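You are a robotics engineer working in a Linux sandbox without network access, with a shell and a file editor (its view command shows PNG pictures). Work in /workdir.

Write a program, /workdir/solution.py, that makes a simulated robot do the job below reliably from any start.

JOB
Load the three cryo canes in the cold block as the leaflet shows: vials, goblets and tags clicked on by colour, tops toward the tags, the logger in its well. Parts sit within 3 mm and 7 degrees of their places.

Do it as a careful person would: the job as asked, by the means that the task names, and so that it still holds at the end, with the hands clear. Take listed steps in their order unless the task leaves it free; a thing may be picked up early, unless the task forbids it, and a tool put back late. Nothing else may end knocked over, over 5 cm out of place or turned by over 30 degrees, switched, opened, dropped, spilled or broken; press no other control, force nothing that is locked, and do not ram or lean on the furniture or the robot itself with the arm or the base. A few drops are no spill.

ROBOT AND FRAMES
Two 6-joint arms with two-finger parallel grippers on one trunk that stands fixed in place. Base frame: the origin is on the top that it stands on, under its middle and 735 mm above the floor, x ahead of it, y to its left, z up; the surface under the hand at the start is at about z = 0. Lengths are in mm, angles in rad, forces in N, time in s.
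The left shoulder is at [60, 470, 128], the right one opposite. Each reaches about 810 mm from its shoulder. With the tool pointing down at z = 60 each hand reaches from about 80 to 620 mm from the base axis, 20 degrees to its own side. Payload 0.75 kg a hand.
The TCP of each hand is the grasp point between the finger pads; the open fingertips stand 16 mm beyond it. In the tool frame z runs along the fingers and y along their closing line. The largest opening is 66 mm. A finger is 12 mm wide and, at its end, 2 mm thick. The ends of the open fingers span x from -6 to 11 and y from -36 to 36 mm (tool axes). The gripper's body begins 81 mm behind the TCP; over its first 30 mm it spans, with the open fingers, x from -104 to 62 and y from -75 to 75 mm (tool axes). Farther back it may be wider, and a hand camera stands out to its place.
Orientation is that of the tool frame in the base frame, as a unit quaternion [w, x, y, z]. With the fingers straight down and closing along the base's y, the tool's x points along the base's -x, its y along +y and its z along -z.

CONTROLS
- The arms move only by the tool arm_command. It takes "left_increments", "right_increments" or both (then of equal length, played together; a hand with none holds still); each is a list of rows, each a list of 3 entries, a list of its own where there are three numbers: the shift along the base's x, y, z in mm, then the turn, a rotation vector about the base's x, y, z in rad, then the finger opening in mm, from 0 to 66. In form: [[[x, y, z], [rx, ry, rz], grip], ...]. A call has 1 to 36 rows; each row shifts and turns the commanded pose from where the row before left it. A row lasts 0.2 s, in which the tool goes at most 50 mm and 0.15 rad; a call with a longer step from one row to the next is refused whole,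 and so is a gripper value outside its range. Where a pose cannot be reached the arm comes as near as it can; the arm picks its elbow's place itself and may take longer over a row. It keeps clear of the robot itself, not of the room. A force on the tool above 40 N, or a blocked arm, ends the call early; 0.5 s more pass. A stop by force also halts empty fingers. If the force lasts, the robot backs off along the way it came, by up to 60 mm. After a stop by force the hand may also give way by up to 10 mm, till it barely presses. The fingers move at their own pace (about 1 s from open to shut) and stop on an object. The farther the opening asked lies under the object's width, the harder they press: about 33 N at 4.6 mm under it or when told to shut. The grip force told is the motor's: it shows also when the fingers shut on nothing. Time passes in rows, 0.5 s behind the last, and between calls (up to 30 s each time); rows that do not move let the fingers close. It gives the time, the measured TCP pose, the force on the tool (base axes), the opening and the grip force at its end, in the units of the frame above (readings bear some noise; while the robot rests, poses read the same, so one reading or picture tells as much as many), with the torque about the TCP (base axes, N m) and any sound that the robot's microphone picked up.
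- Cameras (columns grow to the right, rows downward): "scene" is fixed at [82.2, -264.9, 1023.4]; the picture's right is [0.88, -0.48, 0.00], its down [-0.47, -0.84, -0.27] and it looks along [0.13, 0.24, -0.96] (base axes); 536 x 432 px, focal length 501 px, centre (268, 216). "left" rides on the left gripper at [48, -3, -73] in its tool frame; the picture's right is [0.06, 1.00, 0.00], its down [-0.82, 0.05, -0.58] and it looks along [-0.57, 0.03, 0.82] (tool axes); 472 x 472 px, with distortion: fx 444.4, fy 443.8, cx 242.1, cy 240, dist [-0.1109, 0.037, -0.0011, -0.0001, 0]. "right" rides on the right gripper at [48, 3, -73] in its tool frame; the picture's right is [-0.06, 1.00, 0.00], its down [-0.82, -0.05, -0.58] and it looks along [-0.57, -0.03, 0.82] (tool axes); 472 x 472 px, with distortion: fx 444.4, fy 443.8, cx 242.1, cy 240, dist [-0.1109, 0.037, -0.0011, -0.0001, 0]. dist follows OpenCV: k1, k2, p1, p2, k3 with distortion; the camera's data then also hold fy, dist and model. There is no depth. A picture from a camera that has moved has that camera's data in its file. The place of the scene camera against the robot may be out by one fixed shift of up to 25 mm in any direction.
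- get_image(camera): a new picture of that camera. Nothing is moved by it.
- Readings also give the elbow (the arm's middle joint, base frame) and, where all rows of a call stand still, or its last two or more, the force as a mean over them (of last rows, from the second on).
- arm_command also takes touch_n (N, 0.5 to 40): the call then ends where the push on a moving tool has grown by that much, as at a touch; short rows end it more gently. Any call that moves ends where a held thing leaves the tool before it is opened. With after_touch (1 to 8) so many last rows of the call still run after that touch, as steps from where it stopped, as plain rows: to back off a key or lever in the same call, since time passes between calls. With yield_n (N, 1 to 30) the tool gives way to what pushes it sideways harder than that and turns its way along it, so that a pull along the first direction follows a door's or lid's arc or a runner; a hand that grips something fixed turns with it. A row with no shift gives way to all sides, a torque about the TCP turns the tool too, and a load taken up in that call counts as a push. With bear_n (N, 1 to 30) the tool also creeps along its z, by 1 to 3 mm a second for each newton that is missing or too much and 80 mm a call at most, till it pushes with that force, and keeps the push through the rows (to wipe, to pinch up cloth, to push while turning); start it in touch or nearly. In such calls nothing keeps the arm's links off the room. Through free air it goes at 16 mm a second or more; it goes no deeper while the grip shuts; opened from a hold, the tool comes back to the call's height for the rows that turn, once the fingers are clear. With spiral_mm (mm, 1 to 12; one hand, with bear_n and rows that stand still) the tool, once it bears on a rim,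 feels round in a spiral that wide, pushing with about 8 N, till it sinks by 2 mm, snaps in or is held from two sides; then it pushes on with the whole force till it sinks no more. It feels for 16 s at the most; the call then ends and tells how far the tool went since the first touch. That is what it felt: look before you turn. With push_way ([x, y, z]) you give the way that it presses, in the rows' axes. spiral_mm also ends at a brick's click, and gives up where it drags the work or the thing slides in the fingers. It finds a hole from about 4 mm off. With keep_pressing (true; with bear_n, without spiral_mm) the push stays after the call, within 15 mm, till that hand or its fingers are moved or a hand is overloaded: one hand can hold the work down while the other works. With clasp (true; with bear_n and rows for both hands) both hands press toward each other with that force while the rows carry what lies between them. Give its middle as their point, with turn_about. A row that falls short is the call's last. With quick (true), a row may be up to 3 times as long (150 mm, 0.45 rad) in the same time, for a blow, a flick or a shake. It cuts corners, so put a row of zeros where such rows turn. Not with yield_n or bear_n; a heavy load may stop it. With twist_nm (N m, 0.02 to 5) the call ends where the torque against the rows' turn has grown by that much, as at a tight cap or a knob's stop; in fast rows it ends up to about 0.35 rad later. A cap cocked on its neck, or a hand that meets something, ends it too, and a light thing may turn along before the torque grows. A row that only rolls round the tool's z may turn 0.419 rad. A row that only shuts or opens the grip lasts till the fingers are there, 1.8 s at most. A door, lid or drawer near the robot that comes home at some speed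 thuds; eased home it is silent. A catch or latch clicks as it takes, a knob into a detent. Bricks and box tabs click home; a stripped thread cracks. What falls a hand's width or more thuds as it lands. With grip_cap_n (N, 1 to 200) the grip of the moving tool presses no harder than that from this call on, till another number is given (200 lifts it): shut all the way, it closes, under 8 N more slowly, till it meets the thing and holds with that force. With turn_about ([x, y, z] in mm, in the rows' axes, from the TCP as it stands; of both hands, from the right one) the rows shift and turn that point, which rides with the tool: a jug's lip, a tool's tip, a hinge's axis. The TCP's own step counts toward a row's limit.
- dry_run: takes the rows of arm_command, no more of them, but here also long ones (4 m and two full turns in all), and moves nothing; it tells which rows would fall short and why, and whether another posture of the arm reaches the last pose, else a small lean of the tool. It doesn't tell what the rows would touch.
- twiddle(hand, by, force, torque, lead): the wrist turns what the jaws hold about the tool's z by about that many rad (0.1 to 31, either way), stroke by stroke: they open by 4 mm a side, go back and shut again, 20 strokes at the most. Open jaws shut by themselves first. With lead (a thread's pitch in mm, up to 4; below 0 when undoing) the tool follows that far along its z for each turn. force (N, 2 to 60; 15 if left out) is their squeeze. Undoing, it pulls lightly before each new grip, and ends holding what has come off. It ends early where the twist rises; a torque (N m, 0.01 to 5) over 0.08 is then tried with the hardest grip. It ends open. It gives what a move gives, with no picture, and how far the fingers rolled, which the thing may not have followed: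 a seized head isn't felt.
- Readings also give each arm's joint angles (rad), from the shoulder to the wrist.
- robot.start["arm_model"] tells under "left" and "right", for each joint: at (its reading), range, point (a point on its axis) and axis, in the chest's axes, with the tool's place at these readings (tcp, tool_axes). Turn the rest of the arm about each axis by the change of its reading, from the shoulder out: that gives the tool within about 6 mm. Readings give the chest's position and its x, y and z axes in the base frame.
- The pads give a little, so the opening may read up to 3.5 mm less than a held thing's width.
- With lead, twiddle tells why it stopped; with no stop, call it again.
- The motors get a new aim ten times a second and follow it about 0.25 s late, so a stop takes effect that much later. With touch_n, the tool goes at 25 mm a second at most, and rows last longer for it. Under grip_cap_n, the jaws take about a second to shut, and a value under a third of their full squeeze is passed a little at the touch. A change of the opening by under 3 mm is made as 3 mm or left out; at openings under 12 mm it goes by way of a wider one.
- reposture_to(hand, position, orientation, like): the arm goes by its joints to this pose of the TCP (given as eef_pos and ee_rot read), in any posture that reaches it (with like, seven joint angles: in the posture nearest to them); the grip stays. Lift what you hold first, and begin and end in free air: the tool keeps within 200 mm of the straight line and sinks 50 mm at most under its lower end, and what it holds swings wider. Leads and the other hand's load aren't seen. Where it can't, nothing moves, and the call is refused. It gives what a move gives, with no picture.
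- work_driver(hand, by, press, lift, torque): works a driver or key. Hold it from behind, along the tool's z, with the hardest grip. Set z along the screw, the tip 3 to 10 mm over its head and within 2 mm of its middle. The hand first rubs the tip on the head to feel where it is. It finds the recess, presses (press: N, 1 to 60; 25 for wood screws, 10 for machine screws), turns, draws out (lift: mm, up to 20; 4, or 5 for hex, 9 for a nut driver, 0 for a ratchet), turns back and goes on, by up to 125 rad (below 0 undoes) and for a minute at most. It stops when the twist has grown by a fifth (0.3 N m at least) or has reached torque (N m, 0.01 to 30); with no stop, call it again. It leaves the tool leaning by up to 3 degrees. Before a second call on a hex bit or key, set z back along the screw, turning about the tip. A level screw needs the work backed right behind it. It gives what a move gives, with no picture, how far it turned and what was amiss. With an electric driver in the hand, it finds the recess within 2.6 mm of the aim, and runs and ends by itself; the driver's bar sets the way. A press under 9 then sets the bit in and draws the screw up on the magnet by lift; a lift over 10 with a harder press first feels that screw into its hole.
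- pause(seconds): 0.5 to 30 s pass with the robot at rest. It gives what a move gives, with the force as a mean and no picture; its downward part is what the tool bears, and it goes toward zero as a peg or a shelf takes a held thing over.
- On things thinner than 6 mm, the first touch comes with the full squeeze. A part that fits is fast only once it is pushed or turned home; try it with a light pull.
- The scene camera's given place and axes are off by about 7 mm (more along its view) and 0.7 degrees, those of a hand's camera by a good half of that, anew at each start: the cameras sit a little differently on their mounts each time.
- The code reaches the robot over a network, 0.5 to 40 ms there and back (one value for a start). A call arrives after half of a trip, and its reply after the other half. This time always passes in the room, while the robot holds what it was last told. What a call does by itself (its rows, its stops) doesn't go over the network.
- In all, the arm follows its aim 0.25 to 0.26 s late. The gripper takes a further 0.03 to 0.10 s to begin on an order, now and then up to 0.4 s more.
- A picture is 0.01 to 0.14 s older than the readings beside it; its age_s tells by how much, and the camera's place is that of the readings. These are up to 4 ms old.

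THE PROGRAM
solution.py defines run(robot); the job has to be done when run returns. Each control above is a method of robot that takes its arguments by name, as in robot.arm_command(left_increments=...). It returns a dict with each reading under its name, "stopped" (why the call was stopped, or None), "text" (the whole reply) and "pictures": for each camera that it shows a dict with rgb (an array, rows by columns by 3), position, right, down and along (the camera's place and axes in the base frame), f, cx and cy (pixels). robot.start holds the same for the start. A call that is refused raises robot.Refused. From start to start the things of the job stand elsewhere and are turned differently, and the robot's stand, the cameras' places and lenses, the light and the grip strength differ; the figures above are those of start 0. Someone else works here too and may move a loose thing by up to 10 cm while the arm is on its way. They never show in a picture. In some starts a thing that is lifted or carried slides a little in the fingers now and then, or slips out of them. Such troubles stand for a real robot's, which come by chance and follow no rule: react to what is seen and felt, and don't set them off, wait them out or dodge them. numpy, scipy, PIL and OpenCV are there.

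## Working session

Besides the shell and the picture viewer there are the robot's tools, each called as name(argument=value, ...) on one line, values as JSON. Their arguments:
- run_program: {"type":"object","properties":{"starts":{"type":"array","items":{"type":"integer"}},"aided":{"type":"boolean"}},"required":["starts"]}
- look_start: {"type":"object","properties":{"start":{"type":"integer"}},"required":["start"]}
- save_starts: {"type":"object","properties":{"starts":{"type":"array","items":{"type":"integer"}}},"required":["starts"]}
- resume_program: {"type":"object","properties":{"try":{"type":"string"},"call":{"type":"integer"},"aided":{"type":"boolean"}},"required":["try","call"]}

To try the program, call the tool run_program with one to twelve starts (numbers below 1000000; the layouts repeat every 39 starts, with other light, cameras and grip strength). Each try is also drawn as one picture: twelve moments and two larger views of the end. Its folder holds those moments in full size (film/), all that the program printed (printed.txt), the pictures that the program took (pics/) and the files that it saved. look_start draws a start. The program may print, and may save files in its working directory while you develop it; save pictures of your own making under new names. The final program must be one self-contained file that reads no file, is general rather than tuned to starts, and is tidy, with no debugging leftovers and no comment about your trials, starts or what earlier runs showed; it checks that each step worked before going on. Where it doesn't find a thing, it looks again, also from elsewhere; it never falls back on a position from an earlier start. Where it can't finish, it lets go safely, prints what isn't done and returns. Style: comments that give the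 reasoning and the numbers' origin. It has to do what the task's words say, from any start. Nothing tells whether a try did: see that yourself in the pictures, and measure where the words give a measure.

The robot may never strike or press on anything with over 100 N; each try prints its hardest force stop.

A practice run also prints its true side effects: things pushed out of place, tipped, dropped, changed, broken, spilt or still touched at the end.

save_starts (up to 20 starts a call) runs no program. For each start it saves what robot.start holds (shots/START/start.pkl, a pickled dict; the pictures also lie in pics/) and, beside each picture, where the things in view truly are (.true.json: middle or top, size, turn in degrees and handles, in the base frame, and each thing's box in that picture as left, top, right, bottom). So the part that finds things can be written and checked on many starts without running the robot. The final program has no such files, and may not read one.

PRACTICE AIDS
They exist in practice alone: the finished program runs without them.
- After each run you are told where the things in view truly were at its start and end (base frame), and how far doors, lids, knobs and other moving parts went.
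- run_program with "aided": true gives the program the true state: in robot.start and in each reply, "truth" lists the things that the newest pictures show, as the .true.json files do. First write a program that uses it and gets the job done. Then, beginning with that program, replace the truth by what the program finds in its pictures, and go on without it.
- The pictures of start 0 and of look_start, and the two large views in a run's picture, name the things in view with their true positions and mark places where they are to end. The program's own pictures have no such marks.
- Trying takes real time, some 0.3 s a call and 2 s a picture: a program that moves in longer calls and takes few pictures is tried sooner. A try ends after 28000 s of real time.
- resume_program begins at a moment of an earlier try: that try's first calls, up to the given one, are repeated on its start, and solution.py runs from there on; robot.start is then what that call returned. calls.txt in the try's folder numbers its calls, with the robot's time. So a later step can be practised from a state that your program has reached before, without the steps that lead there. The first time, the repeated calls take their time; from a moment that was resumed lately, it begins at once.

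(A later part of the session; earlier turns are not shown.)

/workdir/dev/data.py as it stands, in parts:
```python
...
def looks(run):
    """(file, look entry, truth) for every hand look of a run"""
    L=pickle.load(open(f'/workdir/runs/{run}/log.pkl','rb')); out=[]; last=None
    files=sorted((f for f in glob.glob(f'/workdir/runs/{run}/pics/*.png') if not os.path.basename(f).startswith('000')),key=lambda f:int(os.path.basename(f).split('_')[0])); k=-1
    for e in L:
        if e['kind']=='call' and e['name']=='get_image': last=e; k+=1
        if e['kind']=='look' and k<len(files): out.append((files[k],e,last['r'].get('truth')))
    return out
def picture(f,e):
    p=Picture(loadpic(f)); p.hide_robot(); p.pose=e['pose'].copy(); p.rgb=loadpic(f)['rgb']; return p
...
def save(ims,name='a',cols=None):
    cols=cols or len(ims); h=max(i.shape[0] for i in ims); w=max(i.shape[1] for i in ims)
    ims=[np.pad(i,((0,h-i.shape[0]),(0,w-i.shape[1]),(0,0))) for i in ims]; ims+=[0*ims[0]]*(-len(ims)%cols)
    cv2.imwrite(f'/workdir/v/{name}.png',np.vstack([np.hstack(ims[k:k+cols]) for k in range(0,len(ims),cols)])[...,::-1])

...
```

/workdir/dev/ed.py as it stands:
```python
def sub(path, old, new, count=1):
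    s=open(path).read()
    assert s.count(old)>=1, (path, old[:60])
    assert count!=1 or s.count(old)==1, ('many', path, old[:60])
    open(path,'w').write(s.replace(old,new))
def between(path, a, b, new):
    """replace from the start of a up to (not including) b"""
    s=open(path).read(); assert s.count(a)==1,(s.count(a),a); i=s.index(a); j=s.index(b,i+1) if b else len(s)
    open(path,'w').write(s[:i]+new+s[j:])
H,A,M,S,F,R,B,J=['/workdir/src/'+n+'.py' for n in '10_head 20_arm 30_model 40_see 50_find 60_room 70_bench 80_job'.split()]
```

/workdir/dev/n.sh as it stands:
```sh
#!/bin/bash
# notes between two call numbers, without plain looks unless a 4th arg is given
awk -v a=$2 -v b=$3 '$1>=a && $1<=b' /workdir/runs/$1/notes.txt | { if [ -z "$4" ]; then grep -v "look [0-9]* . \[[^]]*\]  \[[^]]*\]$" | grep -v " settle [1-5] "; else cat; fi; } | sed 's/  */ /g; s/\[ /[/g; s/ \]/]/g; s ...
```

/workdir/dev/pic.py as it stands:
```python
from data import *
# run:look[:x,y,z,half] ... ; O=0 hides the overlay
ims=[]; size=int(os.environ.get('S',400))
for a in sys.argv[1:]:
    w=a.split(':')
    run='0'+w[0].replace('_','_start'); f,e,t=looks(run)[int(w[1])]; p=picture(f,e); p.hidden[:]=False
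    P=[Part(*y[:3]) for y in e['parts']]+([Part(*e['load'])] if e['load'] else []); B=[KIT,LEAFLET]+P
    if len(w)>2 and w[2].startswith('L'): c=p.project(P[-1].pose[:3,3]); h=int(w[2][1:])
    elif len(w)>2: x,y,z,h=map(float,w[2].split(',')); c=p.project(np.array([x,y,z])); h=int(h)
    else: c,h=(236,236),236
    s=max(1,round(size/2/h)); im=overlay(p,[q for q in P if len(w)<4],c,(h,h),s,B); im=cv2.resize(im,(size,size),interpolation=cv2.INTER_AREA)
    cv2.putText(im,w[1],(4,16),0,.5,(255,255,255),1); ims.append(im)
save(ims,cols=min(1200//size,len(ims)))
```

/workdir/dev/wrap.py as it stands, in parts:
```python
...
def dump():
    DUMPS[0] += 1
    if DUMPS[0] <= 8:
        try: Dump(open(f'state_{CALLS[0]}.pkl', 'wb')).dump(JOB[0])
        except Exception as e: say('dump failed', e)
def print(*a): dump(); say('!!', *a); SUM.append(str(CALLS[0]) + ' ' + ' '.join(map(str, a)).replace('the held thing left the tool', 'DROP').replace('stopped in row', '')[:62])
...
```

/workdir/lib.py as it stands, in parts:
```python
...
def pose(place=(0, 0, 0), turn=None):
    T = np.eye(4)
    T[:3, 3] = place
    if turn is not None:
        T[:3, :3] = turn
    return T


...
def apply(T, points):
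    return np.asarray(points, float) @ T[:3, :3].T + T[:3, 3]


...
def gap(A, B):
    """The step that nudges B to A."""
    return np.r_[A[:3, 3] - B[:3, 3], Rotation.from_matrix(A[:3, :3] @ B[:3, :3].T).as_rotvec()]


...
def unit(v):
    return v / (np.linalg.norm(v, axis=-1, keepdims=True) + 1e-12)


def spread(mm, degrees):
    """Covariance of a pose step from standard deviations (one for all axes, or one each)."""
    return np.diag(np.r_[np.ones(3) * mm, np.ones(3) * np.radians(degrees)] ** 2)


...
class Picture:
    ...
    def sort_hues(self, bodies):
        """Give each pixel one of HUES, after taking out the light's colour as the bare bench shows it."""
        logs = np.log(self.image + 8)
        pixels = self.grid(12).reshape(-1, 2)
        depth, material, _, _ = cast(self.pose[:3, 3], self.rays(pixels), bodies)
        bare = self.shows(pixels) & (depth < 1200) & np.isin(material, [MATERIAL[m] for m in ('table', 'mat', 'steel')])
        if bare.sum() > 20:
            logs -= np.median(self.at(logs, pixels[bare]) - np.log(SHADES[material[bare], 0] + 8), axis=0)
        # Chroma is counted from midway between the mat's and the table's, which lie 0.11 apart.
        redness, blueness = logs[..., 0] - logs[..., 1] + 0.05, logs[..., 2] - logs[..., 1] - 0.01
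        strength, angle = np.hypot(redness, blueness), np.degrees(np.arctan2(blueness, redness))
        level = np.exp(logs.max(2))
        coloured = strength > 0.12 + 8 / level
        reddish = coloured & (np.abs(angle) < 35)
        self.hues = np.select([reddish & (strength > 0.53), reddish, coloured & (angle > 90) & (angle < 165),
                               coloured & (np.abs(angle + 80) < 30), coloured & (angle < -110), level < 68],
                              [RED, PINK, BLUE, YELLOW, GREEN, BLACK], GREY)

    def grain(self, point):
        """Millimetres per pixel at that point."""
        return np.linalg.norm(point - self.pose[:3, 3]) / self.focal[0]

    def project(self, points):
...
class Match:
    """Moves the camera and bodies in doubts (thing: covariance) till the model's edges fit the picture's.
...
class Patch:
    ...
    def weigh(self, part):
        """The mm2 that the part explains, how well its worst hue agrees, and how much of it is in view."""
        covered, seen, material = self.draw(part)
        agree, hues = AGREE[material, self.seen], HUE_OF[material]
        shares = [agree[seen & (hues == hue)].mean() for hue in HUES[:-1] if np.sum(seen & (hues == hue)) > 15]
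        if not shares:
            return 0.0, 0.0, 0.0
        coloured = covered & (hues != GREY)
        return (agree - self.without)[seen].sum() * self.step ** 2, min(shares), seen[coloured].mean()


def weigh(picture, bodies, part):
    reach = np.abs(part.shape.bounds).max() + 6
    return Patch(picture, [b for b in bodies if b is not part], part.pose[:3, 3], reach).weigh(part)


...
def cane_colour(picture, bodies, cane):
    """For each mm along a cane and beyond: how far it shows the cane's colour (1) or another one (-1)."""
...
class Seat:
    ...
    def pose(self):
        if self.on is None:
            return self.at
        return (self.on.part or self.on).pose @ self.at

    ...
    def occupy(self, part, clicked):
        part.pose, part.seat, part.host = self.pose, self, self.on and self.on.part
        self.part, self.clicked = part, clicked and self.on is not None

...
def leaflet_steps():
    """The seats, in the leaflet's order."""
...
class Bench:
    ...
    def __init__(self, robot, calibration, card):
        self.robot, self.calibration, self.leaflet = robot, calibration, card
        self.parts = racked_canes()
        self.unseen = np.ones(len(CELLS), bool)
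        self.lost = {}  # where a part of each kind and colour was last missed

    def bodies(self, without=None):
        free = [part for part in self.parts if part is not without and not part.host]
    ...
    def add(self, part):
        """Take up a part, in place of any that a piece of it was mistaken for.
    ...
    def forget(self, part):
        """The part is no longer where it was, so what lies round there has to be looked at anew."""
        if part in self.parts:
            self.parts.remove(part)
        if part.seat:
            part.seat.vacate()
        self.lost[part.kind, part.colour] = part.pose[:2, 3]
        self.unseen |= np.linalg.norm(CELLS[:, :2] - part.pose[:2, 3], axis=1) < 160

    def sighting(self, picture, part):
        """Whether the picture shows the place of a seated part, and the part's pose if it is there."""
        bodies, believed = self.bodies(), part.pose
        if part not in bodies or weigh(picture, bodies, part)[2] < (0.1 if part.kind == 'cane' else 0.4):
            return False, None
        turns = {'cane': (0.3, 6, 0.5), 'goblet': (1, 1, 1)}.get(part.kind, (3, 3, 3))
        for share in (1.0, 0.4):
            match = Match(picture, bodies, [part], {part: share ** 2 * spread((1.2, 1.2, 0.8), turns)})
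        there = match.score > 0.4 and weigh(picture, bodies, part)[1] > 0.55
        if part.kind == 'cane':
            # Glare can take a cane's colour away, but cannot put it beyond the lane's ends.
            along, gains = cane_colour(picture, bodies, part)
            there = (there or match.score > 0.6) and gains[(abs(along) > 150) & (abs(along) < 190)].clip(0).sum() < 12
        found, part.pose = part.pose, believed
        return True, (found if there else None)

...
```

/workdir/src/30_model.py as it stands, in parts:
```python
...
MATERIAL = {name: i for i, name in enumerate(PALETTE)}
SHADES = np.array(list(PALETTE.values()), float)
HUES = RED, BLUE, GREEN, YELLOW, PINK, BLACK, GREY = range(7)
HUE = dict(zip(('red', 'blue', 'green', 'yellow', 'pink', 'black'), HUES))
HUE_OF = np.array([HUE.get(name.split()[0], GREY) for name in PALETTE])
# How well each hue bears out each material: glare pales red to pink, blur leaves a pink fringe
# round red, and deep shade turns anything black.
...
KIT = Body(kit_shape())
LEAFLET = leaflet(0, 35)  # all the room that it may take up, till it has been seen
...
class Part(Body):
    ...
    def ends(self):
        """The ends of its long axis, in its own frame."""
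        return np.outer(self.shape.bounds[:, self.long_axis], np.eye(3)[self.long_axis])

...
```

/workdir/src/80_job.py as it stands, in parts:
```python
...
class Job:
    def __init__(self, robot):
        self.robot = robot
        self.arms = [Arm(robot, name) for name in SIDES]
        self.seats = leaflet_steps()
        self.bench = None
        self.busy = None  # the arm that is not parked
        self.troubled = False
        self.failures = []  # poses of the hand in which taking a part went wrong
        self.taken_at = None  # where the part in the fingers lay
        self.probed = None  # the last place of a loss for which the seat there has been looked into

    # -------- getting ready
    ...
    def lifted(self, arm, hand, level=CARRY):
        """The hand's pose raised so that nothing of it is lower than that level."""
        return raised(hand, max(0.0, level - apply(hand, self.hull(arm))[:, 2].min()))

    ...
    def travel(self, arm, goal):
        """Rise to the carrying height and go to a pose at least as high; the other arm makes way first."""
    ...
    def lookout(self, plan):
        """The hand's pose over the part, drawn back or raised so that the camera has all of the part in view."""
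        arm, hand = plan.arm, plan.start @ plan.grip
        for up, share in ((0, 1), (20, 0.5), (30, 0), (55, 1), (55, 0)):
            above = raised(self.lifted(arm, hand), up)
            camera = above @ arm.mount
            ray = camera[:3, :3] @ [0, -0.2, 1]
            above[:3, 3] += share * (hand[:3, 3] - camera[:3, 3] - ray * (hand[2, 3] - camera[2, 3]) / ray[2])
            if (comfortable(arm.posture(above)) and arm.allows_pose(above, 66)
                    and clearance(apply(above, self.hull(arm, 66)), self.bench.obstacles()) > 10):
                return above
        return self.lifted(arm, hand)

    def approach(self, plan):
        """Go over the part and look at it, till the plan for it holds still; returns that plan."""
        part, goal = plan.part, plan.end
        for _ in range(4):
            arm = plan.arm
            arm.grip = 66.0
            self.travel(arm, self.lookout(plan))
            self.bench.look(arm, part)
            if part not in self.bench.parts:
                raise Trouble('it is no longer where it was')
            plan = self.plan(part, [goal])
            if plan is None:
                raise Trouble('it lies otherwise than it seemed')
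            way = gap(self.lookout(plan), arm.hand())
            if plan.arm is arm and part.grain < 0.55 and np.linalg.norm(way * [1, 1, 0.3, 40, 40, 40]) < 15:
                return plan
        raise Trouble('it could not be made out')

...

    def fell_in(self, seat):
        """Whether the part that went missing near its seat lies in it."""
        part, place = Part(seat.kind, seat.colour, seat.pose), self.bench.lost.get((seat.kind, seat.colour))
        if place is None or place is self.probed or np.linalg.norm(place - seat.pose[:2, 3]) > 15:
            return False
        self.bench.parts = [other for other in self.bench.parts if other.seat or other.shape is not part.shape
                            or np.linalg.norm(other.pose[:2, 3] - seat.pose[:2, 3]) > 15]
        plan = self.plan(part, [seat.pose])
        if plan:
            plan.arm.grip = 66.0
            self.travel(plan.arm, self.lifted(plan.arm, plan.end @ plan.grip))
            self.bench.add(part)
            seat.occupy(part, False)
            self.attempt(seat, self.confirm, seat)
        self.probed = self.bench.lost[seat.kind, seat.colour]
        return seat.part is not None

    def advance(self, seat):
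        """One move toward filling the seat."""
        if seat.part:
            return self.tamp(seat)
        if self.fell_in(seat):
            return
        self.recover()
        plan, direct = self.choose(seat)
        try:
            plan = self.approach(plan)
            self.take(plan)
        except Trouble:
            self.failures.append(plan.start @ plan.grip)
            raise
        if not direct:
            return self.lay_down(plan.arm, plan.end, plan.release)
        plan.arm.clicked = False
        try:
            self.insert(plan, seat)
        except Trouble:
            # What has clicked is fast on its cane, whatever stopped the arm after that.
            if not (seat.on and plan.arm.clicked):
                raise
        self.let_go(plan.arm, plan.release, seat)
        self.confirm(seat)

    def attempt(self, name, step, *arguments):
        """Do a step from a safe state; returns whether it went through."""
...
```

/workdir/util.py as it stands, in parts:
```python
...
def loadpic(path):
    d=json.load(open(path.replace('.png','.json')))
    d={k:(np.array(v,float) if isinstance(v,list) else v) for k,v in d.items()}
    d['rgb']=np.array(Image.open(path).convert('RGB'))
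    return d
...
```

```bash
cd /workdir/dev; export OMP_NUM_THREADS=1; S=472 python pic.py 21_63:131 21_63:132; cd ..; grep -n "STOPPED\|heard [^s]" runs/021_start63/notes.txt | cut -c1-400; W=200 dev/n.sh 021_start63 1340 1450 all | tail -22; W=200 dev/n.sh 021_start63 8980 9012 all
```

```text
191:1137    STOPPED stopped in row 4 (right hand): the force on the tool passed its limit at 44 N (the readings are from after the stop); the commanded pose is now the measured one | ['stopped in row 4 (right hand): the force on the tool passed its limit at 44 N (the readings are from after the stop); the commanded pose is now the measured one']
1350 look 136 r [98. -264. 197.] [-0.7 0.3 0.9]
1355 look 137 l [175. 84. 206.] [0.2 -0. -0.1]
1362 look 138 r [243. -425. 159.] [0.6 -0.2 -0.3]
1368 look 139 l [246. 240. 206.] [0.4 0.6 -0.3]
1374 look 140 r [252. -436. 195.] [-0.1 -0.4 0.1]
1379 look 141 l [44. 196. 205.] [-0.4 -0.8 0.]
1384 look 142 r [457. -127. 157.] [-0.5 0.1 -0.2]
1386 look 143 r [427. 12. 194.] [0.3 0.3 -0.4]
1392 look 144 r [240. -521. 158.] UNLOCATED [0.1 -0.2 0.4]
1396 look 145 r [478. -447. 195.] [-0.3 0.3 0.1]
1398 look 146 r [317. -224. 197.] [1.1 0.4 0.7]
1402 look 147 r [252. -448. 157.] UNLOCATED [-0.7 -0.5 -0.7]
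1408 look 148 l [215. 486. 163.] [0.1 -0.5 0.3]
1414 look 149 r [137. -476. 196.] UNLOCATED [-0. -0. -0.]
1418 look 150 r [166. -445. 120.] UNLOCATED [-0. -0. -0.]
1424 look 151 l [146. 444. 203.] UNLOCATED [0. 0.4 -0.2]
1427 look 152 l [419. 164. 166.] [-0.3 0.1 -0.1]
1433 look 153 r [216. -391. 121.] [0.1 -0.3 0.3]
1436 look 154 r [493. -537. 194.] UNLOCATED [-0. 0.2 -0.2]
1438 look 155 r [459. -211. 121.] [-0.1 0. -0.]
1445 look 156 l [234. 413. 163.] [-0.2 -1.6 0.2]
1448 look 157 l [560. 350. 207.] [0.4 1.3 -0.4]
8984 look 1777 l [199. 376. 170.] [-0.4 -0.6 -0.]
8989 look 1778 l [242. 413. 170.] [-0. -0.4 0.1]
8994 look 1779 l [237. 460. 211.] [0.2 1. 0.1]
9000 look 1780 r [107. -526. 196.] UNLOCATED [-0.1 -0.1 0.2]
9003 look 1781 r [481. -225. 160.] [-0.5 -0. -0.1]
9007 look 1782 l [493. 459. 214.] UNLOCATED [-0. -0.3 -0.1]
9009 !! blue vial no. 2: the left arm fell short
9012 !! blue vial no. 2: no free way for the left arm
```

View /workdir/v/a.png

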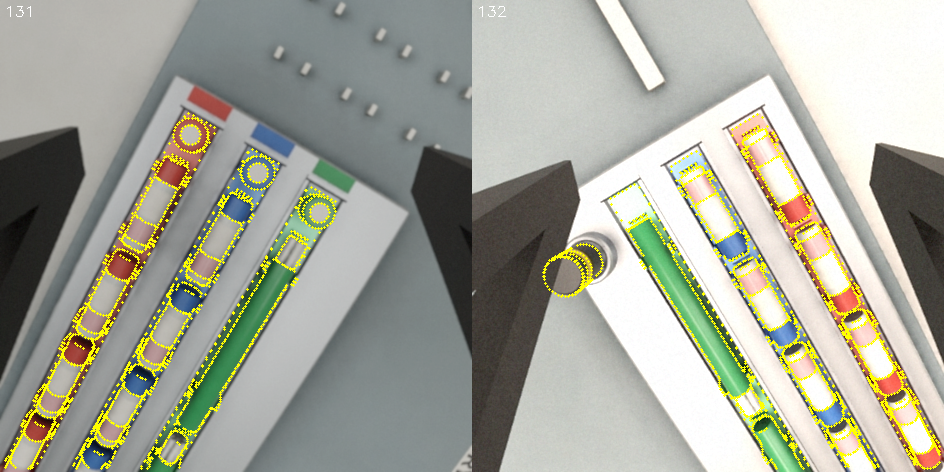

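```bash
cd /workdir/dev; export OMP_NUM_THREADS=1; cat > t1.py <<'E'
from data import *
LK=looks('021_start63'); print(len(LK))
for k,(f,e,t) in enumerate(LK):
    if k<109 or not e['score']: continue
    if k>140 and k%1: continue
    p=Picture.__new__(Picture)
    cam=e['pose']; d=np.array([205,130,35])-cam[:3,3]
    if unit(d)@cam[:3,2]<0.95 or np.linalg.norm(d)>270: continue
    p=picture(f,e)
    P=[Part(*y[:3]) for y in LK[131][1]['parts'] if y[3]]; B=[KIT]+P
    out=[]
    for q in P:
        if q.colour=='red' and q.pose[1,3]>100 or (q.kind,q.colour)==('cane','red'):
            at=q.pose.copy()
            for sh in (1,.4): m=Match(p,B,[q],{q:sh**2*spread((1.5,1.5,2),(1,3,1))})
            out.append((q.kind,round(m.score,2),(gap(q.pose,at)*[1,1,1,57,57,57])[:4].round(1).tolist())); q.pose=at
    print(k,e['n'],out)
E
python t1.py 2>&1 | sed 's/np.float64//g' | awk 'NR<12 || NR%4==0' | cut -c1-200 | head -50
```

```text
1783
109 1228 [('cane', (0.65), [-0.5, -0.7, -0.2, 0.0]), ('vial', (0.45), [-1.1, -0.4, 0.0, 0.0]), ('tag', (0.24), [-1.7, 5.4, -2.5, -0.3])]
110 1230 [('cane', (0.71), [-0.7, -0.7, -0.3, -0.0]), ('vial', (0.67), [-1.1, -0.5, 0.1, 0.0]), ('tag', (0.13), [-1.3, 3.4, -2.1, -0.2])]
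111 1234 [('cane', (0.54), [-0.7, -0.7, -0.3, 0.0]), ('vial', (0.68), [-0.7, -0.5, -0.2, 0.1]), ('tag', (0.39), [0.6, -3.5, 3.8, 0.2])]
112 1242 [('cane', (0.83), [0.2, -0.1, -0.5, -0.1]), ('vial', (0.84), [-0.2, 0.4, -0.1, 0.4]), ('tag', (0.77), [-0.0, 0.1, -0.3, 0.1])]
131 1335 [('cane', (0.85), [0.1, -0.1, 0.0, -0.3]), ('vial', (0.94), [0.2, 0.1, -0.1, -0.3]), ('tag', (0.89), [0.1, -0.0, 0.3, -0.0])]
137 1355 [('cane', (0.82), [0.1, -0.2, 1.1, 0.2]), ('vial', (0.97), [-0.2, 0.1, 0.4, 0.1]), ('tag', (0.86), [-0.0, 0.1, -0.3, 0.2])]
225 1763 [('cane', (0.8), [0.2, -0.2, 0.9, 0.2]), ('vial', (0.98), [-0.2, 0.1, 0.2, 0.1]), ('tag', (0.89), [0.0, 0.1, -0.3, 0.3])]
315 2172 [('cane', (0.81), [0.2, -0.2, 1.0, 0.2]), ('vial', (0.98), [-0.2, 0.1, 0.3, 0.1]), ('tag', (0.84), [-0.0, 0.1, -0.3, 0.2])]
408 2617 [('cane', (0.8), [0.1, -0.2, 1.2, 0.0]), ('vial', (0.97), [-0.2, 0.1, 0.4, 0.0]), ('tag', (0.86), [0.1, 0.1, -0.3, 0.3])]
446 2803 [('cane', (0.82), [0.1, -0.1, 0.1, 0.1]), ('vial', (0.87), [-0.0, 0.1, 0.1, -0.0]), ('tag', (0.91), [-0.0, 0.1, -0.1, 0.1])]
502 3055 [('cane', (0.84), [0.2, -0.2, 1.0, 0.2]), ('vial', (0.96), [-0.2, 0.1, 0.3, 0.0]), ('tag', (0.87), [-0.0, 0.1, -0.3, 0.2])]
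867 4723 [('cane', (0.81), [0.2, -0.2, 1.0, 0.1]), ('vial', (0.99), [-0.2, 0.1, 0.4, 0.0]), ('tag', (0.93), [0.0, 0.1, -0.3, 0.2])]
1346 7023 [('cane', (0.79), [-0.7, 1.3, -0.3, -0.3]), ('vial', (0.89), [-1.2, 1.0, -0.9, -0.3]), ('tag', (0.73), [-1.1, 1.3, -0.2, -0.0])]
```

```bash
cd /workdir/dev; export OMP_NUM_THREADS=1; cat > t2.py <<'E'
from data import *
L=pickle.load(open('/workdir/runs/021_start63/log.pkl','rb'))
for e in L:
    if e['kind']=='call' and 9005<=e['n']<=9016:
        r=e['r']; print(e['n'],e['name'],len(e['args'].get('left_increments',[])),r.get('left_eef_pos'),r.get('left_joint angles'),r.get('left_contact_force'))
        if e['n'] in(9008,) or e['name']=='dry_run': print('   ',[l for l in r['text'].split('\n') if ':' not in l or len(l)>90] if 'text' in r else r)
E
python t2.py | cut -c1-600; cd ..; W=200 dev/n.sh 021_start6 330 1200 all | grep -v settle | tail -42
```

```text
9005 arm_command 0 [308.4, 468.5, 234.2] [0.014, -0.361, 0.0, 1.918, -0.01, 1.59, 0.044] [8.3, -1.5, 3.5]
9006 arm_command 15 [501.2, 465.9, 228.7] [-0.096, 0.606, 0.0, 0.737, 0.284, 2.166, 0.791] [-17.6, -2.2, -7.1]
9007 get_image 0 None None None
9008 arm_command 36 [503.1, 466.2, 235.5] [-0.096, 0.621, 0.0, 0.684, 0.291, 2.194, 0.817] [-17.3, -1.5, -7.7]
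    ['left hand out of reach, approached as far as the arm can: row 2 (row 2: joint 5 at its end (1 is at the shoulder); short by 10.0 mm and 0.017 rad)']
9009 reposture_to 0 [502.2, 466.2, 236.4] [-0.096, 0.618, 0.0, 0.688, 0.291, 2.197, 0.819] [13.6, 1.2, 1.6]
9010 arm_command 2 [501.2, 466.1, 238.8] [-0.096, 0.609, 0.0, 0.693, 0.291, 2.194, 0.819] [22.3, 3.1, 6.9]
9011 arm_command 1 [501.2, 466.1, 238.8] [-0.096, 0.609, 0.0, 0.693, 0.291, 2.194, 0.819] [22.5, 2.0, 7.6]
9012 dry_run 11 None None None
    ['every row is in reach']
9013 arm_command 2 [498.8, 466.0, 241.5] [-0.096, 0.597, 0.0, 0.703, 0.29, 2.192, 0.817] [22.6, 2.3, 8.0]
9014 arm_command 1 [498.8, 466.0, 241.4] [-0.096, 0.597, 0.0, 0.705, 0.29, 2.192, 0.817] [22.0, 2.8, 7.4]
9015 dry_run 11 None None None
    ['every row is in reach']
9016 arm_command 2 [497.0, 466.0, 243.9] [-0.096, 0.588, 0.0, 0.712, 0.288, 2.192, 0.817] [20.5, 2.2, 6.0]
331 look 67 l [314. 335. 63.] [-0. -0.2 -0.2]
335 look 68 l [314. 314. 29.] [-0.1 0.1 0.1]
342 look 69 l [244. 11. 68.] [0.6 0.5 -0.] hold 0.87 [0.5 0. -2.7] [89.8 -0.2 0.1] 
344 look 70 l [242. 10. 50.] [-0.3 -0.2 -0.] hold 0.83 [0.3 0.1 -2.5] [89.5 -0.2 0.5] 
350 look 71 l [241. 12. 48.] [-0. -0.2 -0.2] hold 0.89 [0.3 0.1 -2.5] [89.4 -0.2 0.5] 
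353 press 8.0 calls 2 F [0.3 -3.3 9.7] moved [0. 0.7 -2.4] at [242.2 11. 36.6]
354 heard snap
354 press 34.0 calls 1 F [0.6 -3.8 19.3] clicked moved [-0.2 0.1 -0.3] at [242. 11. 36.3]
360 look 72 l [244. 11. 66.] [-0. -0. 0.2]
360 sighting blue vial [0. 0.1 -0.4 -0.1 0. -0.2]
360 sighting blue cane [0.6 -0.1 -0.1 -0.1 0. -0.]
360 == blue vial no. 4 [242. -41.] left from [464. 294. 14.] cost 0.0 direct [-2.8 0. -0.] 26 lean [1, 0] t 474 0.1
362 look 73 l [451. 307. 64.] [0.6 -0.1 -0.2]
366 look 74 l [465. 293. 27.] UNLOCATED [-0. 0. 0.]
373 look 75 l [244. -41. 70.] [-0.1 0.3 0.1] hold 0.86 [0.7 -0.1 -2.6] [88.5 -0.3 -1.4] 
375 look 76 l [241. -43. 51.] [-0.1 -0.2 0.1] hold 0.88 [0.7 0. -2.6] [88.6 -0.3 -1.4] 
377 look 77 l [242. -42. 46.] [-0.1 -0.1 0.4] hold 0.86 [0.7 -0.1 -2.6] [88.5 -0.3 -1.5] 
379 press 8.0 calls 1 F [2.5 -8.9 12.7] moved [-0.5 4.2 -4.3] at [242. -39.4 38.6]
380 heard snap
380 press 34.0 calls 1 F [1.4 -7.5 18.1] clicked moved [-0.1 -0.1 -0.1] at [241.9 -39.5 38.5]
386 look 78 l [248. -42. 70.] [0. 0.4 -0.5]
386 sighting blue vial [-0. 0.2 -0.4 -0.4 -0. -0.]
386 sighting blue cane [0.7 -0.4 0.1 -0. -0.1 -0.1]
420 == blue vial no. 5 [242. -94.] left from [217. 388. 14.] cost 2.4 direct [-2.8 0. -0.4] 26 lean [8, 8] t 505 0.8
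424 look 79 l [218. 386. 93.] [-0.9 -0.8 -0.4]
463 look 80 l [218. 386. 96.] [-0.2 0.3 -0.2]
502 look 81 l [218. 387. 93.] [0.1 0.1 0.]
541 look 82 l [218. 387. 94.] [-0. -0.1 -0.]
576 !! blue vial no. 5: it could not be made out
692 == blue vial no. 5 [242. -94.] left from [217. 388. 14.] cost 5.8 direct [-2.8 0. -0.4] 26 lean [8, 8] t 522 2.6
696 look 83 l [219. 387. 94.] [-0. -0.1 0.1]
815 look 84 l [219. 388. 95.] [-0.4 -0.3 -0.5]
934 look 85 l [218. 387. 95.] [0.5 0.7 0.3]
1053 look 86 l [218. 386. 95.] [-0.1 -0.3 0.1]
1168 !! blue vial no. 5: it could not be made out
```

```bash
cd /workdir/dev; export OMP_NUM_THREADS=1; cat > t2.py <<'E'
from data import *
for run,a,b in (('021_start6',420,1300),('021_start18',450,1300)):
  L=pickle.load(open(f'/workdir/runs/{run}/log.pkl','rb'))
  for e in L:
    if e['kind']=='look' and a<=e['n']<=b: 
        v=[p for p in e['parts'] if p[0]=='vial' and not p[3]]
        print(e['n'],e['q'],[(x[2][:3,3],x[2][:3,2]) for x in v], np.linalg.norm(e['pose'][:3,3]-v[0][2][:3,3])/444)
for run,n in (('021_start20',216),('021_start25',265)):
  L=pickle.load(open(f'/workdir/runs/{run}/log.pkl','rb'))
  for e in L:
    if e['kind']=='call' and n-2<=e['n']<=n and e['name']!='dry_run':
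        r=e['r']; print(e['n'],e['name'],len(e['args'].get('left_increments',[])),r.get('left_eef_pos'),r.get('left_joint angles'),r.get('left_contact_force'))
        print('   ',[l for l in r['text'].split('\n') if ':' not in l or len(l)>90] if 'text' in r else r)
E
python t2.py | cut -c1-400; cd ..; W=200 dev/n.sh 021_start6 1168 1900 all | grep -v settle | head -24;  W=200 dev/n.sh 021_start20 185 230 all; W=200 dev/n.sh 021_start25 245 280 all
```

```text
424 [ 0.44 -0.67  2.55  0.08  1.1  -0.04] [(array([217.38, 387.98,  14.45]), array([-0.85,  0.53, -0.01]))] 0.3859669893933174
463 [ 0.44 -0.67  2.54  0.08  1.11 -0.04] [(array([217.38, 387.98,  14.45]), array([-0.85,  0.53, -0.01]))] 0.391532908361176
502 [ 0.43 -0.66  2.54  0.09  1.11 -0.05] [(array([217.38, 387.98,  14.45]), array([-0.85,  0.53, -0.01]))] 0.38736524831270286
541 [ 0.44 -0.66  2.54  0.08  1.11 -0.05] [(array([217.38, 387.98,  14.45]), array([-0.85,  0.53, -0.01]))] 0.3890346460842922
696 [ 0.42 -0.66  2.54  0.09  1.11 -0.06] [(array([217.38, 387.98,  14.45]), array([-0.85,  0.53, -0.01]))] 0.38889305676395186
815 [ 0.42 -0.66  2.54  0.08  1.11 -0.06] [(array([217.38, 387.98,  14.45]), array([-0.85,  0.53, -0.01]))] 0.39078065534331374
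934 [ 0.43 -0.67  2.54  0.09  1.11 -0.06] [(array([217.38, 387.98,  14.45]), array([-0.85,  0.53, -0.01]))] 0.39158270239927767
1053 [ 0.44 -0.67  2.54  0.09  1.11 -0.04] [(array([217.38, 387.98,  14.45]), array([-0.85,  0.53, -0.01]))] 0.39171912157465577
480 [ 0.66 -0.65  2.55  0.08  1.11 -0.22] [(array([192.9 , 354.38,  14.45]), array([-0.61,  0.79, -0.  ]))] 0.3708846070071712
518 [ 0.65 -0.64  2.54  0.08  1.12 -0.24] [(array([192.9 , 354.38,  14.45]), array([-0.61,  0.79, -0.  ]))] 0.3721306730377876
556 [ 0.65 -0.65  2.54  0.08  1.12 -0.24] [(array([192.9 , 354.38,  14.45]), array([-0.61,  0.79, -0.  ]))] 0.3747055801815149
594 [ 0.65 -0.65  2.54  0.08  1.12 -0.24] [(array([192.9 , 354.38,  14.45]), array([-0.61,  0.79, -0.  ]))] 0.37522808202112906
748 [ 0.65 -0.64  2.54  0.08  1.12 -0.24] [(array([192.9 , 354.38,  14.45]), array([-0.61,  0.79, -0.  ]))] 0.372810156623125
867 [ 0.66 -0.65  2.54  0.08  1.12 -0.24] [(array([192.9 , 354.38,  14.45]), array([-0.61,  0.79, -0.  ]))] 0.373587708983149
987 [ 0.66 -0.65  2.54  0.08  1.12 -0.24] [(array([192.9 , 354.38,  14.45]), array([-0.61,  0.79, -0.  ]))] 0.3752886643685861
1107 [ 0.66 -0.65  2.54  0.08  1.12 -0.24] [(array([192.9 , 354.38,  14.45]), array([-0.61,  0.79, -0.  ]))] 0.3752236233355892
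214 arm_command 3 [199.7, -143.5, 51.0] [1.332, 0.902, 0.0, 0.752, 0.051, 1.194, -0.257] [0.6, -3.7, 11.3]
    []
215 arm_command 1 [199.7, -143.5, 51.2] [1.332, 0.902, 0.0, 0.752, 0.051, 1.194, -0.257] [2.0, -6.6, 0.9]
    ['left hand out of reach, approached as far as the arm can: row 1 (row 1: the arm is stretched; short by 0.0 mm and 0.052 rad)']
216 reposture_to 0 [199.7, -143.2, 47.9] [1.332, 0.902, 0.0, 0.763, 0.051, 1.183, -0.257] [1.6, -5.0, 3.0]
    []
263 arm_command 3 [202.4, -93.8, 53.8] [1.304, 0.826, 0.0, 0.864, 0.056, 1.339, -0.274] [-1.5, 2.6, 11.9]
    []
264 arm_command 1 [208.5, -92.5, 53.3] [1.295, 0.826, 0.0, 0.866, 0.051, 1.335, -0.274] [-0.9, 1.9, -0.9]
    ["left hand out of reach, approached as far as the arm can: row 1 (row 1: the arm can't take that pose from this posture; short by 0.0 mm and 0.052 rad)"]
265 reposture_to 0 [209.0, -92.3, 52.7] [1.295, 0.827, 0.0, 0.866, 0.052, 1.335, -0.274] [-1.0, 2.5, 3.7]
    []
1168 !! blue vial no. 5: it could not be made out
1378 == blue vial no. 5 [242. -94.] left from [217. 388. 14.] cost 8.3 direct [-1.2 0. 5.8] 26 lean [14, 8] t 548 9.4
1382 look 87 l [215. 389. 102.] [0.1 -0.3 0.4]
1576 look 88 l [212. 390. 100.] [0. 0. 0.]
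1694 look 89 l [211. 390. 28.] [0.4 0.3 0.]
1703 look 90 l [245. -90. 69.] [0. 0.3 0.3] hold 0.81 [-7. 0.1 -3.1] [82.3 0. -7.7] 
1705 look 91 l [245. -89. 49.] [0.1 -0.3 -0.] hold 0.89 [-7.1 0.1 -3.] [82.4 0.1 -7.6] 
1709 look 92 l [241. -87. 46.] [-0.1 -0.1 -0.3] hold 0.88 [-7.1 0.1 -3.] [82.3 -0. -7.7] 
1711 press 8.0 calls 1 F [0.4 -1.1 9.7] moved [-0.8 3.4 -4.7] at [241.4 -93.3 36.9]
1714 heard snap
1714 press 34.0 calls 3 F [3.6 -17.2 27.1] clicked moved [-0.8 0. -0.4] at [240.4 -93.3 36.4]
1720 look 93 l [246. -93. 79.] [0.3 0.2 0.3]
1720 sighting blue vial [-0. 1.1 -0.3 -0. 0. -0.5]
1725 look 94 r [312. -438. 191.] [0.3 0.5 0.] +green goblet[459. -366. 13.] +green tag[242. -347. 16.]
1777 == green goblet no. 1 [277. 80.] right from [260. -402. 10.] cost 2.2 direct [2.8 0. 0.4] 26 lean [12, 7] t 614 1.5
1781 look 95 r [272. -436. 67.] [-0.9 -1. 0.1]
1854 look 96 r [265. -416. 66.] [-0.3 -0.4 0.1]
185 press 8.0 calls 0 F [2.3 -8.9 7.5] moved [0. 0. 0.] at [205.4 12.1 37.9]
188 heard snap
188 press 34.0 calls 3 F [2.2 -10.5 26.3] clicked moved [-1. 1.2 -1.] at [204.4 13.3 36.9]
194 look 43 l [204. 12. 69.] [0.2 -0.3 -0.1]
194 sighting red vial [-0. 0.5 0.1 1.1 0. -0.2]
194 sighting red cane [-0.4 0.3 -0.2 0. -0.1 0.1]
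194 == red vial no. 4 [205. -41.] left from [396. 383. 14.] cost 4.6 direct [-2.7 0. 2.3] 26 lean [15, 15] t 266 3.1
196 look 44 l [373. 354. 66.] [-0.2 0.2 0.5]
200 look 45 l [394. 381. 29.] [0.1 0.3 0.1]
207 look 46 l [205. -37. 68.] [0. -0.1 -0.6] hold 0.86 [-2.7 0.1 -1.7] [74.4 -0.2 -15.6] 
209 look 47 l [204. -39. 50.] [0. -0.1 0.1] hold 0.89 [-2.6 0. -1.9] [74.3 -0.4 -15.7] 
210 look 48 l [204. -39. 50.] [0. -0. -0.] hold 0.91 [-2.4 0. -2.1] [74.1 -0.4 -15.9] 
212 press 8.0 calls 1 F [1.7 -8.3 10.9] moved [0.2 0.3 -0.7] at [204.4 -40.2 37.1]
213 heard snap
213 press 34.0 calls 1 F [0.3 -1.5 16.2] clicked moved [-0. 0.5 0.1] at [204.4 -39.7 37.2]
216 !! red vial no. 4: the left arm fell short
220 == red vial no. 5 [205. -94.] right from [198. 232. 14.] cost 5.5 direct [1.2 0. -0.2] 26 lean [14, 8] t 309 2.7
225 look 49 r [182. 236. 73.] [0.2 -1.1 -0.3]
229 look 50 r [199. 232. 28.] [0.2 0.1 -0.1]
246 look 52 l [205. -95. 66.] [0.3 -0.8 0.3] hold 0.84 [-0.8 -0. -4.3] [83.2 -0.3 -6.8] +green goblet[266. -424. 6.]
248 look 53 l [205. -93. 44.] [0.3 -0.1 0.4] hold 0.89 [-0.7 -0.1 -4.4] [83. -0.5 -7.] 
258 settle 10 2.8 [0.9 -2.6 1.3]
259 look 54 l [205. -96. 46.] [-0.3 0.2 -0.5] hold 0.88 [-0.6 -0.1 -4.6] [82.9 -0.5 -7.1] 
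260 settle 1 0.8 [-0.3 -0.5 0.7]
262 heard snap
262 press 8.0 calls 1 F [-1.5 2.8 11.9] clicked moved [-0.1 1.8 -0.6] at [203.7 -92.4 37.4]
262 press 34.0 calls 0 F [-1.5 2.8 11.9] clicked moved [0. 0. 0.] at [203.7 -92.4 37.4]
265 !! red vial no. 5: the left arm fell short
269 == blue vial no. 1 [240. 117.] left from [272. 235. 14.] cost 0.1 direct [-2.8 0. -0.] 26 lean [0, 0] t 356 0.2
271 look 55 l [274. 254. 63.] [0. 0.4 -0.2]
275 look 56 l [271. 236. 28.] [-0. -0. 0.4]
```

```bash
cd /workdir/dev; export OMP_NUM_THREADS=1; cat > hue.py <<'E'
from data import *
COL=np.array([[255,0,0],[0,0,255],[0,200,0],[255,255,0],[255,150,200],[0,0,0],[128,128,128]],np.uint8)
ims=[]
for a in sys.argv[1:]:
    w=a.split(':'); f,e,t=looks('0'+w[0].replace('_','_start'))[int(w[1])]; p=picture(f,e)
    P=[Part(*y[:3]) for y in e['parts']]; p.sort_hues([KIT,LEAFLET]+P)
    ims+=[p.rgb,COL[p.hues]]
S=int(os.environ.get('S',472))
save([cv2.resize(i,(S,S),interpolation=cv2.INTER_AREA) for i in ims],cols=min(len(ims),1200//S))
E
python hue.py 21_63:132; python - <<'E'
from data import *
v=[]
for s in range(40):
    v.append([int(np.percentile(loadpic(f'/workdir/shots/{s}/pics/000_{c}.png')['rgb'].mean(2),85)) for c in ('left','right','scene')])
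print(np.sort(np.array(v),0).T)
for r in (63,6,9,10,18,19,20,25):
    print(r,[int(np.percentile(loadpic(f'/workdir/runs/021_start{r}/pics/000_{c}.png')['rgb'].mean(2),85)) for c in ('left','right','scene')])
E
```

```text
[[137 149 153 161 163 166 170 172 173 174 176 177 177 177 179 179 180 182 182 183 183 185 186 186 186 187 187 189 192 192 192 193 193 195 198 200 206 206 213 223]
 [133 144 150 150 155 156 156 159 159 162 167 168 169 170 170 171 171 171 174 175 176 178 181 182 183 183 184 190 191 193 197 198 203 204 205 210 213 216 217 220]
 [151 157 157 161 161 163 165 166 168 170 171 171 171 173 174 175 175 176 177 177 177 180 181 184 184 185 188 189 191 192 193 193 193 195 200 201 202 206 207 214]]
63 [162, 239, 188]
6 [187, 159, 177]
9 [180, 171, 161]
10 [182, 133, 175]
18 [200, 217, 177]
19 [177, 144, 185]
20 [206, 203, 206]
25 [186, 168, 157]
```

View /workdir/v/a.png

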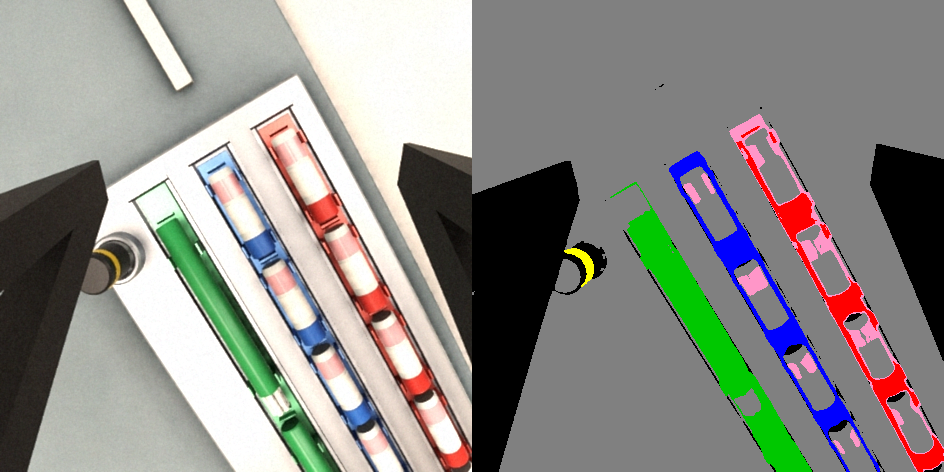

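```bash
cd /workdir/dev; export OMP_NUM_THREADS=1; python - <<'E'
from data import *
f,e,t=looks('021_start63')[132]; p=picture(f,e)
for y in e['parts']:
    if y[0]=='vial' and y[2][1,3]<70:
        for z in (-14,2):
            px=p.project(apply(y[2],[[0,0,z]])+[[dx,0,np.sqrt(6.3**2-dx*dx)] for dx in (-5,-2.5,0,2.5,5)])
            print(y[1],round(y[2][1,3]),z,p.at(p.image,px).round().astype(int).tolist())
E
cat > seatstat.py <<'E'
from data import *
import random
rows=[]
for r in sys.argv[1:]:
    LK=looks(r)[:140]
    for k,(f,e,t) in enumerate(LK):
        if not e['score'] or e['load'] or (e['pose'][2,3]<200 and k%3): continue
        P=[Part(*y[:3]) for y in e['parts']]
        canes={q.colour:q for q,y in zip(P,e['parts']) if y[3] and q.kind=='cane'}
        if not canes: continue
        p=picture(f,e); B=[KIT,LEAFLET]+P; p.sort_hues(B)
        for s in leaflet_steps():
            if s.on and s.colour in canes:
                at=canes[s.colour].pose@s.at
                q=next((q for q in P if q.kind==s.kind and np.linalg.norm(q.pose[:3,3]-at[:3,3])<5),None); there=q is not None
                q=q or Part(s.kind,s.colour,at); BB=B+[q]*(not there); at=q.pose.copy()
                if (at[:3,3]-p.pose[:3,3])@p.pose[:3,2]<40: continue
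                iv=weigh(p,BB,q)[2]
                if iv<0.4: continue
                for share in (1,.4): m=Match(p,BB,[q],{q:share**2*spread((1.2,1.2,.8),1 if q.kind=='goblet' else 3)})
                g,a,_=weigh(p,BB,q); q.pose=at
                rows.append((r,k,s.kind,there,p.grain(at[:3,3]),iv,m.score,a,g))
pickle.dump(rows,open('/tmp/seatstat.pkl','wb'))
for kind in ('vial','goblet','tag'):
  for far in (0,1):
    for there in (True,False):
        v=np.array([x[6:] for x in rows if x[2]==kind and x[3]==there and (x[4]>0.42)==far and x[4]<0.75])
        if len(v): print(kind,'far' if far else 'near',there,len(v),*[np.percentile(v[:,c],[0,2,50,98,100]) for c in range(3)])
E
time python seatstat.py 021_start{63,6,9,10,18,19,20,25}
```

```text
red 66 -14 [[250, 190, 180], [255, 224, 217], [253, 228, 217], [255, 214, 203], [243, 167, 158]]
red 66 2 [[255, 253, 251], [254, 254, 254], [254, 254, 254], [254, 254, 254], [254, 244, 225]]
red 13 -14 [[251, 177, 168], [254, 200, 192], [255, 207, 197], [255, 200, 190], [226, 148, 141]]
red 13 2 [[255, 251, 238], [255, 254, 255], [254, 255, 255], [255, 255, 253], [248, 230, 208]]
red -40 -14 [[252, 174, 167], [255, 206, 197], [252, 203, 193], [252, 180, 171], [198, 130, 122]]
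red -40 2 [[255, 254, 245], [254, 255, 253], [254, 254, 252], [255, 254, 235], [240, 218, 193]]
red -93 -14 [[251, 183, 174], [255, 248, 237], [253, 237, 225], [253, 201, 189], [210, 135, 128]]
red -93 2 [[255, 252, 236], [254, 253, 252], [253, 254, 252], [255, 254, 237], [227, 208, 183]]
blue 66 -14 [[245, 174, 167], [255, 226, 217], [254, 230, 222], [255, 217, 207], [237, 183, 181]]
blue 66 2 [[254, 251, 237], [255, 255, 255], [252, 252, 252], [254, 255, 254], [253, 250, 234]]
blue 13 -14 [[208, 140, 134], [255, 196, 188], [255, 213, 204], [254, 204, 194], [241, 174, 169]]
blue 13 2 [[250, 237, 215], [254, 255, 253], [254, 254, 254], [255, 255, 255], [251, 250, 239]]
blue -40 -14 [[213, 144, 143], [255, 198, 188], [253, 199, 190], [254, 182, 172], [215, 154, 150]]
blue -40 2 [[240, 223, 203], [255, 255, 243], [255, 255, 252], [254, 254, 236], [225, 213, 197]]
blue -93 -14 [[222, 147, 145], [255, 244, 231], [250, 224, 212], [254, 193, 181], [217, 154, 151]]
blue -93 2 [[247, 232, 211], [254, 254, 248], [254, 255, 253], [252, 252, 238], [234, 219, 198]]
vial near True 136 [0.78 0.81 0.92 0.98 0.98] [0.87 0.9  0.97 1.   1.  ] [  1.    29.87 284.7  417.1  466.  ]
vial near False 181 [0.04 0.06 0.19 0.32 0.58] [0. 0. 0. 1. 1.] [-475.  -471.4 -347.5 -144.8    0. ]
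vial far True 217 [0.67 0.8  0.93 0.99 1.  ] [0.26 0.48 0.95 0.99 1.  ] [  7.    17.64 254.3  447.   449.  ]
vial far False 192 [0.02 0.08 0.2  0.96 0.99] [0.  0.  0.3 1.  1. ] [-478.   -475.   -366.    332.52  443.  ]
goblet near True 23 [0.78 0.78 0.9  0.97 0.98] [0.97 0.98 1.   1.   1.  ] [ -2.09  -1.17  70.94 349.85 352.6 ]
goblet near False 22 [0.27 0.3  0.45 0.76 0.85] [0.86 0.87 0.99 1.   1.  ] [-275.41 -273.65  -70.94   25.5    33.38]
goblet far True 38 [0.59 0.59 0.86 0.97 0.99] [0.87 0.88 1.   1.   1.  ] [-31.3  -28.21 100.15 352.77 365.12]
goblet far False 48 [0.09 0.21 0.48 0.68 0.7 ] [0.22 0.51 0.97 1.   1.  ] [-582.11 -366.38 -153.35   13.56   62.59]
tag near True 17 [0.65 0.7  0.84 0.88 0.88] [0.96 0.96 0.99 1.   1.  ] [65.   65.   75.   81.72 83.  ]
tag near False 26 [0.12 0.12 0.27 0.35 0.35] [0.57 0.66 0.92 1.   1.  ] [-74.  -72.5 -49.5 -36.  -36. ]
tag far True 30 [0.77 0.77 0.87 0.96 0.96] [0.95 0.95 0.99 1.   1.  ] [ 54.    54.58  73.5  102.04 109.  ]
tag far False 85 [0.11 0.13 0.26 0.4  0.51] [0.59 0.62 0.82 1.   1.  ] [-96.   -92.32 -55.   -18.7   -6.8 ]
real	2m2.258s
user	1m59.813s
sys	0m0.412s
```

```bash
cd /workdir; PYTHONPATH=dev python - <<'E'
from ed import *
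sub(M,"HUES = RED, BLUE, GREEN, YELLOW, PINK, BLACK, GREY = range(7)","HUES = RED, BLUE, GREEN, YELLOW, PINK, BLACK, GREY, GLARE = range(8)")
between(M,"# How well each hue bears out","\n\ndef box",'''# How well each hue bears out each material: glare pales red to pink and pink to white, blur leaves
# a pink fringe round red, and deep shade turns anything black.
AGREE = np.eye(len(HUES))[HUE_OF]
AGREE[:, BLACK], AGREE[:, GLARE] = np.maximum(AGREE[:, BLACK], 0.5), AGREE[:, GREY]
AGREE[HUE_OF == RED, PINK] = 0.7
AGREE[MATERIAL['pink'], [RED, BLACK, GLARE]] = 0.3, 0.0, 0.7
AGREE[MATERIAL['white'], PINK], AGREE[MATERIAL['lid'], BLACK] = 0.7, 1.0
''')
sub(S,'''coloured & (angle < -110), level < 68],
                              [RED, PINK, BLUE, YELLOW, GREEN, BLACK], GREY)''','''coloured & (angle < -110), level < 68,
                               self.image[..., 0] > 246], [RED, PINK, BLUE, YELLOW, GREEN, BLACK, GLARE], GREY)''')
sub(F,"for hue in HUES[:-1] if","for hue in HUES[:GREY] if")
sub(B,'''        there = match.score > 0.4 and weigh(picture, bodies, part)[1] > 0.55
        if part.kind == 'cane':
            # Glare can take a cane's colour away, but cannot put it beyond the lane's ends.
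            along, gains = cane_colour(picture, bodies, part)
            there = (there or match.score > 0.6) and gains[(abs(along) > 150) & (abs(along) < 190)].clip(0).sum() < 12
''','''        # Glare can take a part's colour away, so good edges are enough.
        gain, agree, _ = weigh(picture, bodies, part)
        there = match.score > (0.4 if agree > 0.55 else 0.6)
        if part.kind == 'cane':
            along, gains = cane_colour(picture, bodies, part)
            there &= gains[(abs(along) > 150) & (abs(along) < 190)].clip(0).sum() < 12  # nothing sticks out
        else:
            there &= gain > -0.35 * np.ptp(part.ends())  # the empty seat would not look more like this
''')
# losses
sub(B,'''        self.lost = {}  # where a part of each kind and colour was last missed
''','''        self.lost = {}  # where a part of each kind and colour was last missed
        self.missed = []  # the parts that went missing and have not been looked for in a seat yet
''')
sub(B,'''        self.lost[part.kind, part.colour] = part.pose[:2, 3]
''','''        self.lost[part.kind, part.colour] = part.pose[:2, 3]
        self.missed.append(part)
''')
sub(J,'''        self.probed = None  # the last place of a loss for which the seat there has been looked into
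''','')
between(J,"    def fell_in(","    def advance(",'''    def fell_in(self, seat):
        """Whether a part that went missing near this seat lies in it, where its colour does not stand out."""
        bench, part = self.bench, Part(seat.kind, seat.colour, seat.pose)

        def near(other):
            return other.shape is part.shape and np.linalg.norm(other.pose[:2, 3] - seat.pose[:2, 3]) < 15

        if not any(map(near, bench.missed)):
            return False
        bench.parts = [other for other in bench.parts if other.seat or not near(other)]
        plan = self.plan(part, [seat.pose])
        if plan:
            plan.arm.grip = 66.0
            self.travel(plan.arm, self.lifted(plan.arm, plan.end @ plan.grip))
            bench.add(part)
            seat.occupy(part, False)
            self.attempt(seat, self.confirm, seat)
        bench.missed = [other for other in bench.missed if not near(other)]
        return seat.part is not None

''')
# approach
sub(J,"if plan.arm is arm and part.grain < 0.55 and np.linalg","if plan.arm is arm and np.linalg")
sub(J,"((0, 1), (20, 0.5), (30, 0), (55, 1), (55, 0))","((0, 1), (20, 0.5), (55, 1), (0, 0), (30, 0), (55, 0))")
E
grep -n "probed\|def view" -A0 src/80_job.py
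```

```text
147:    def view(self, point, arms, distance=290.0):
```

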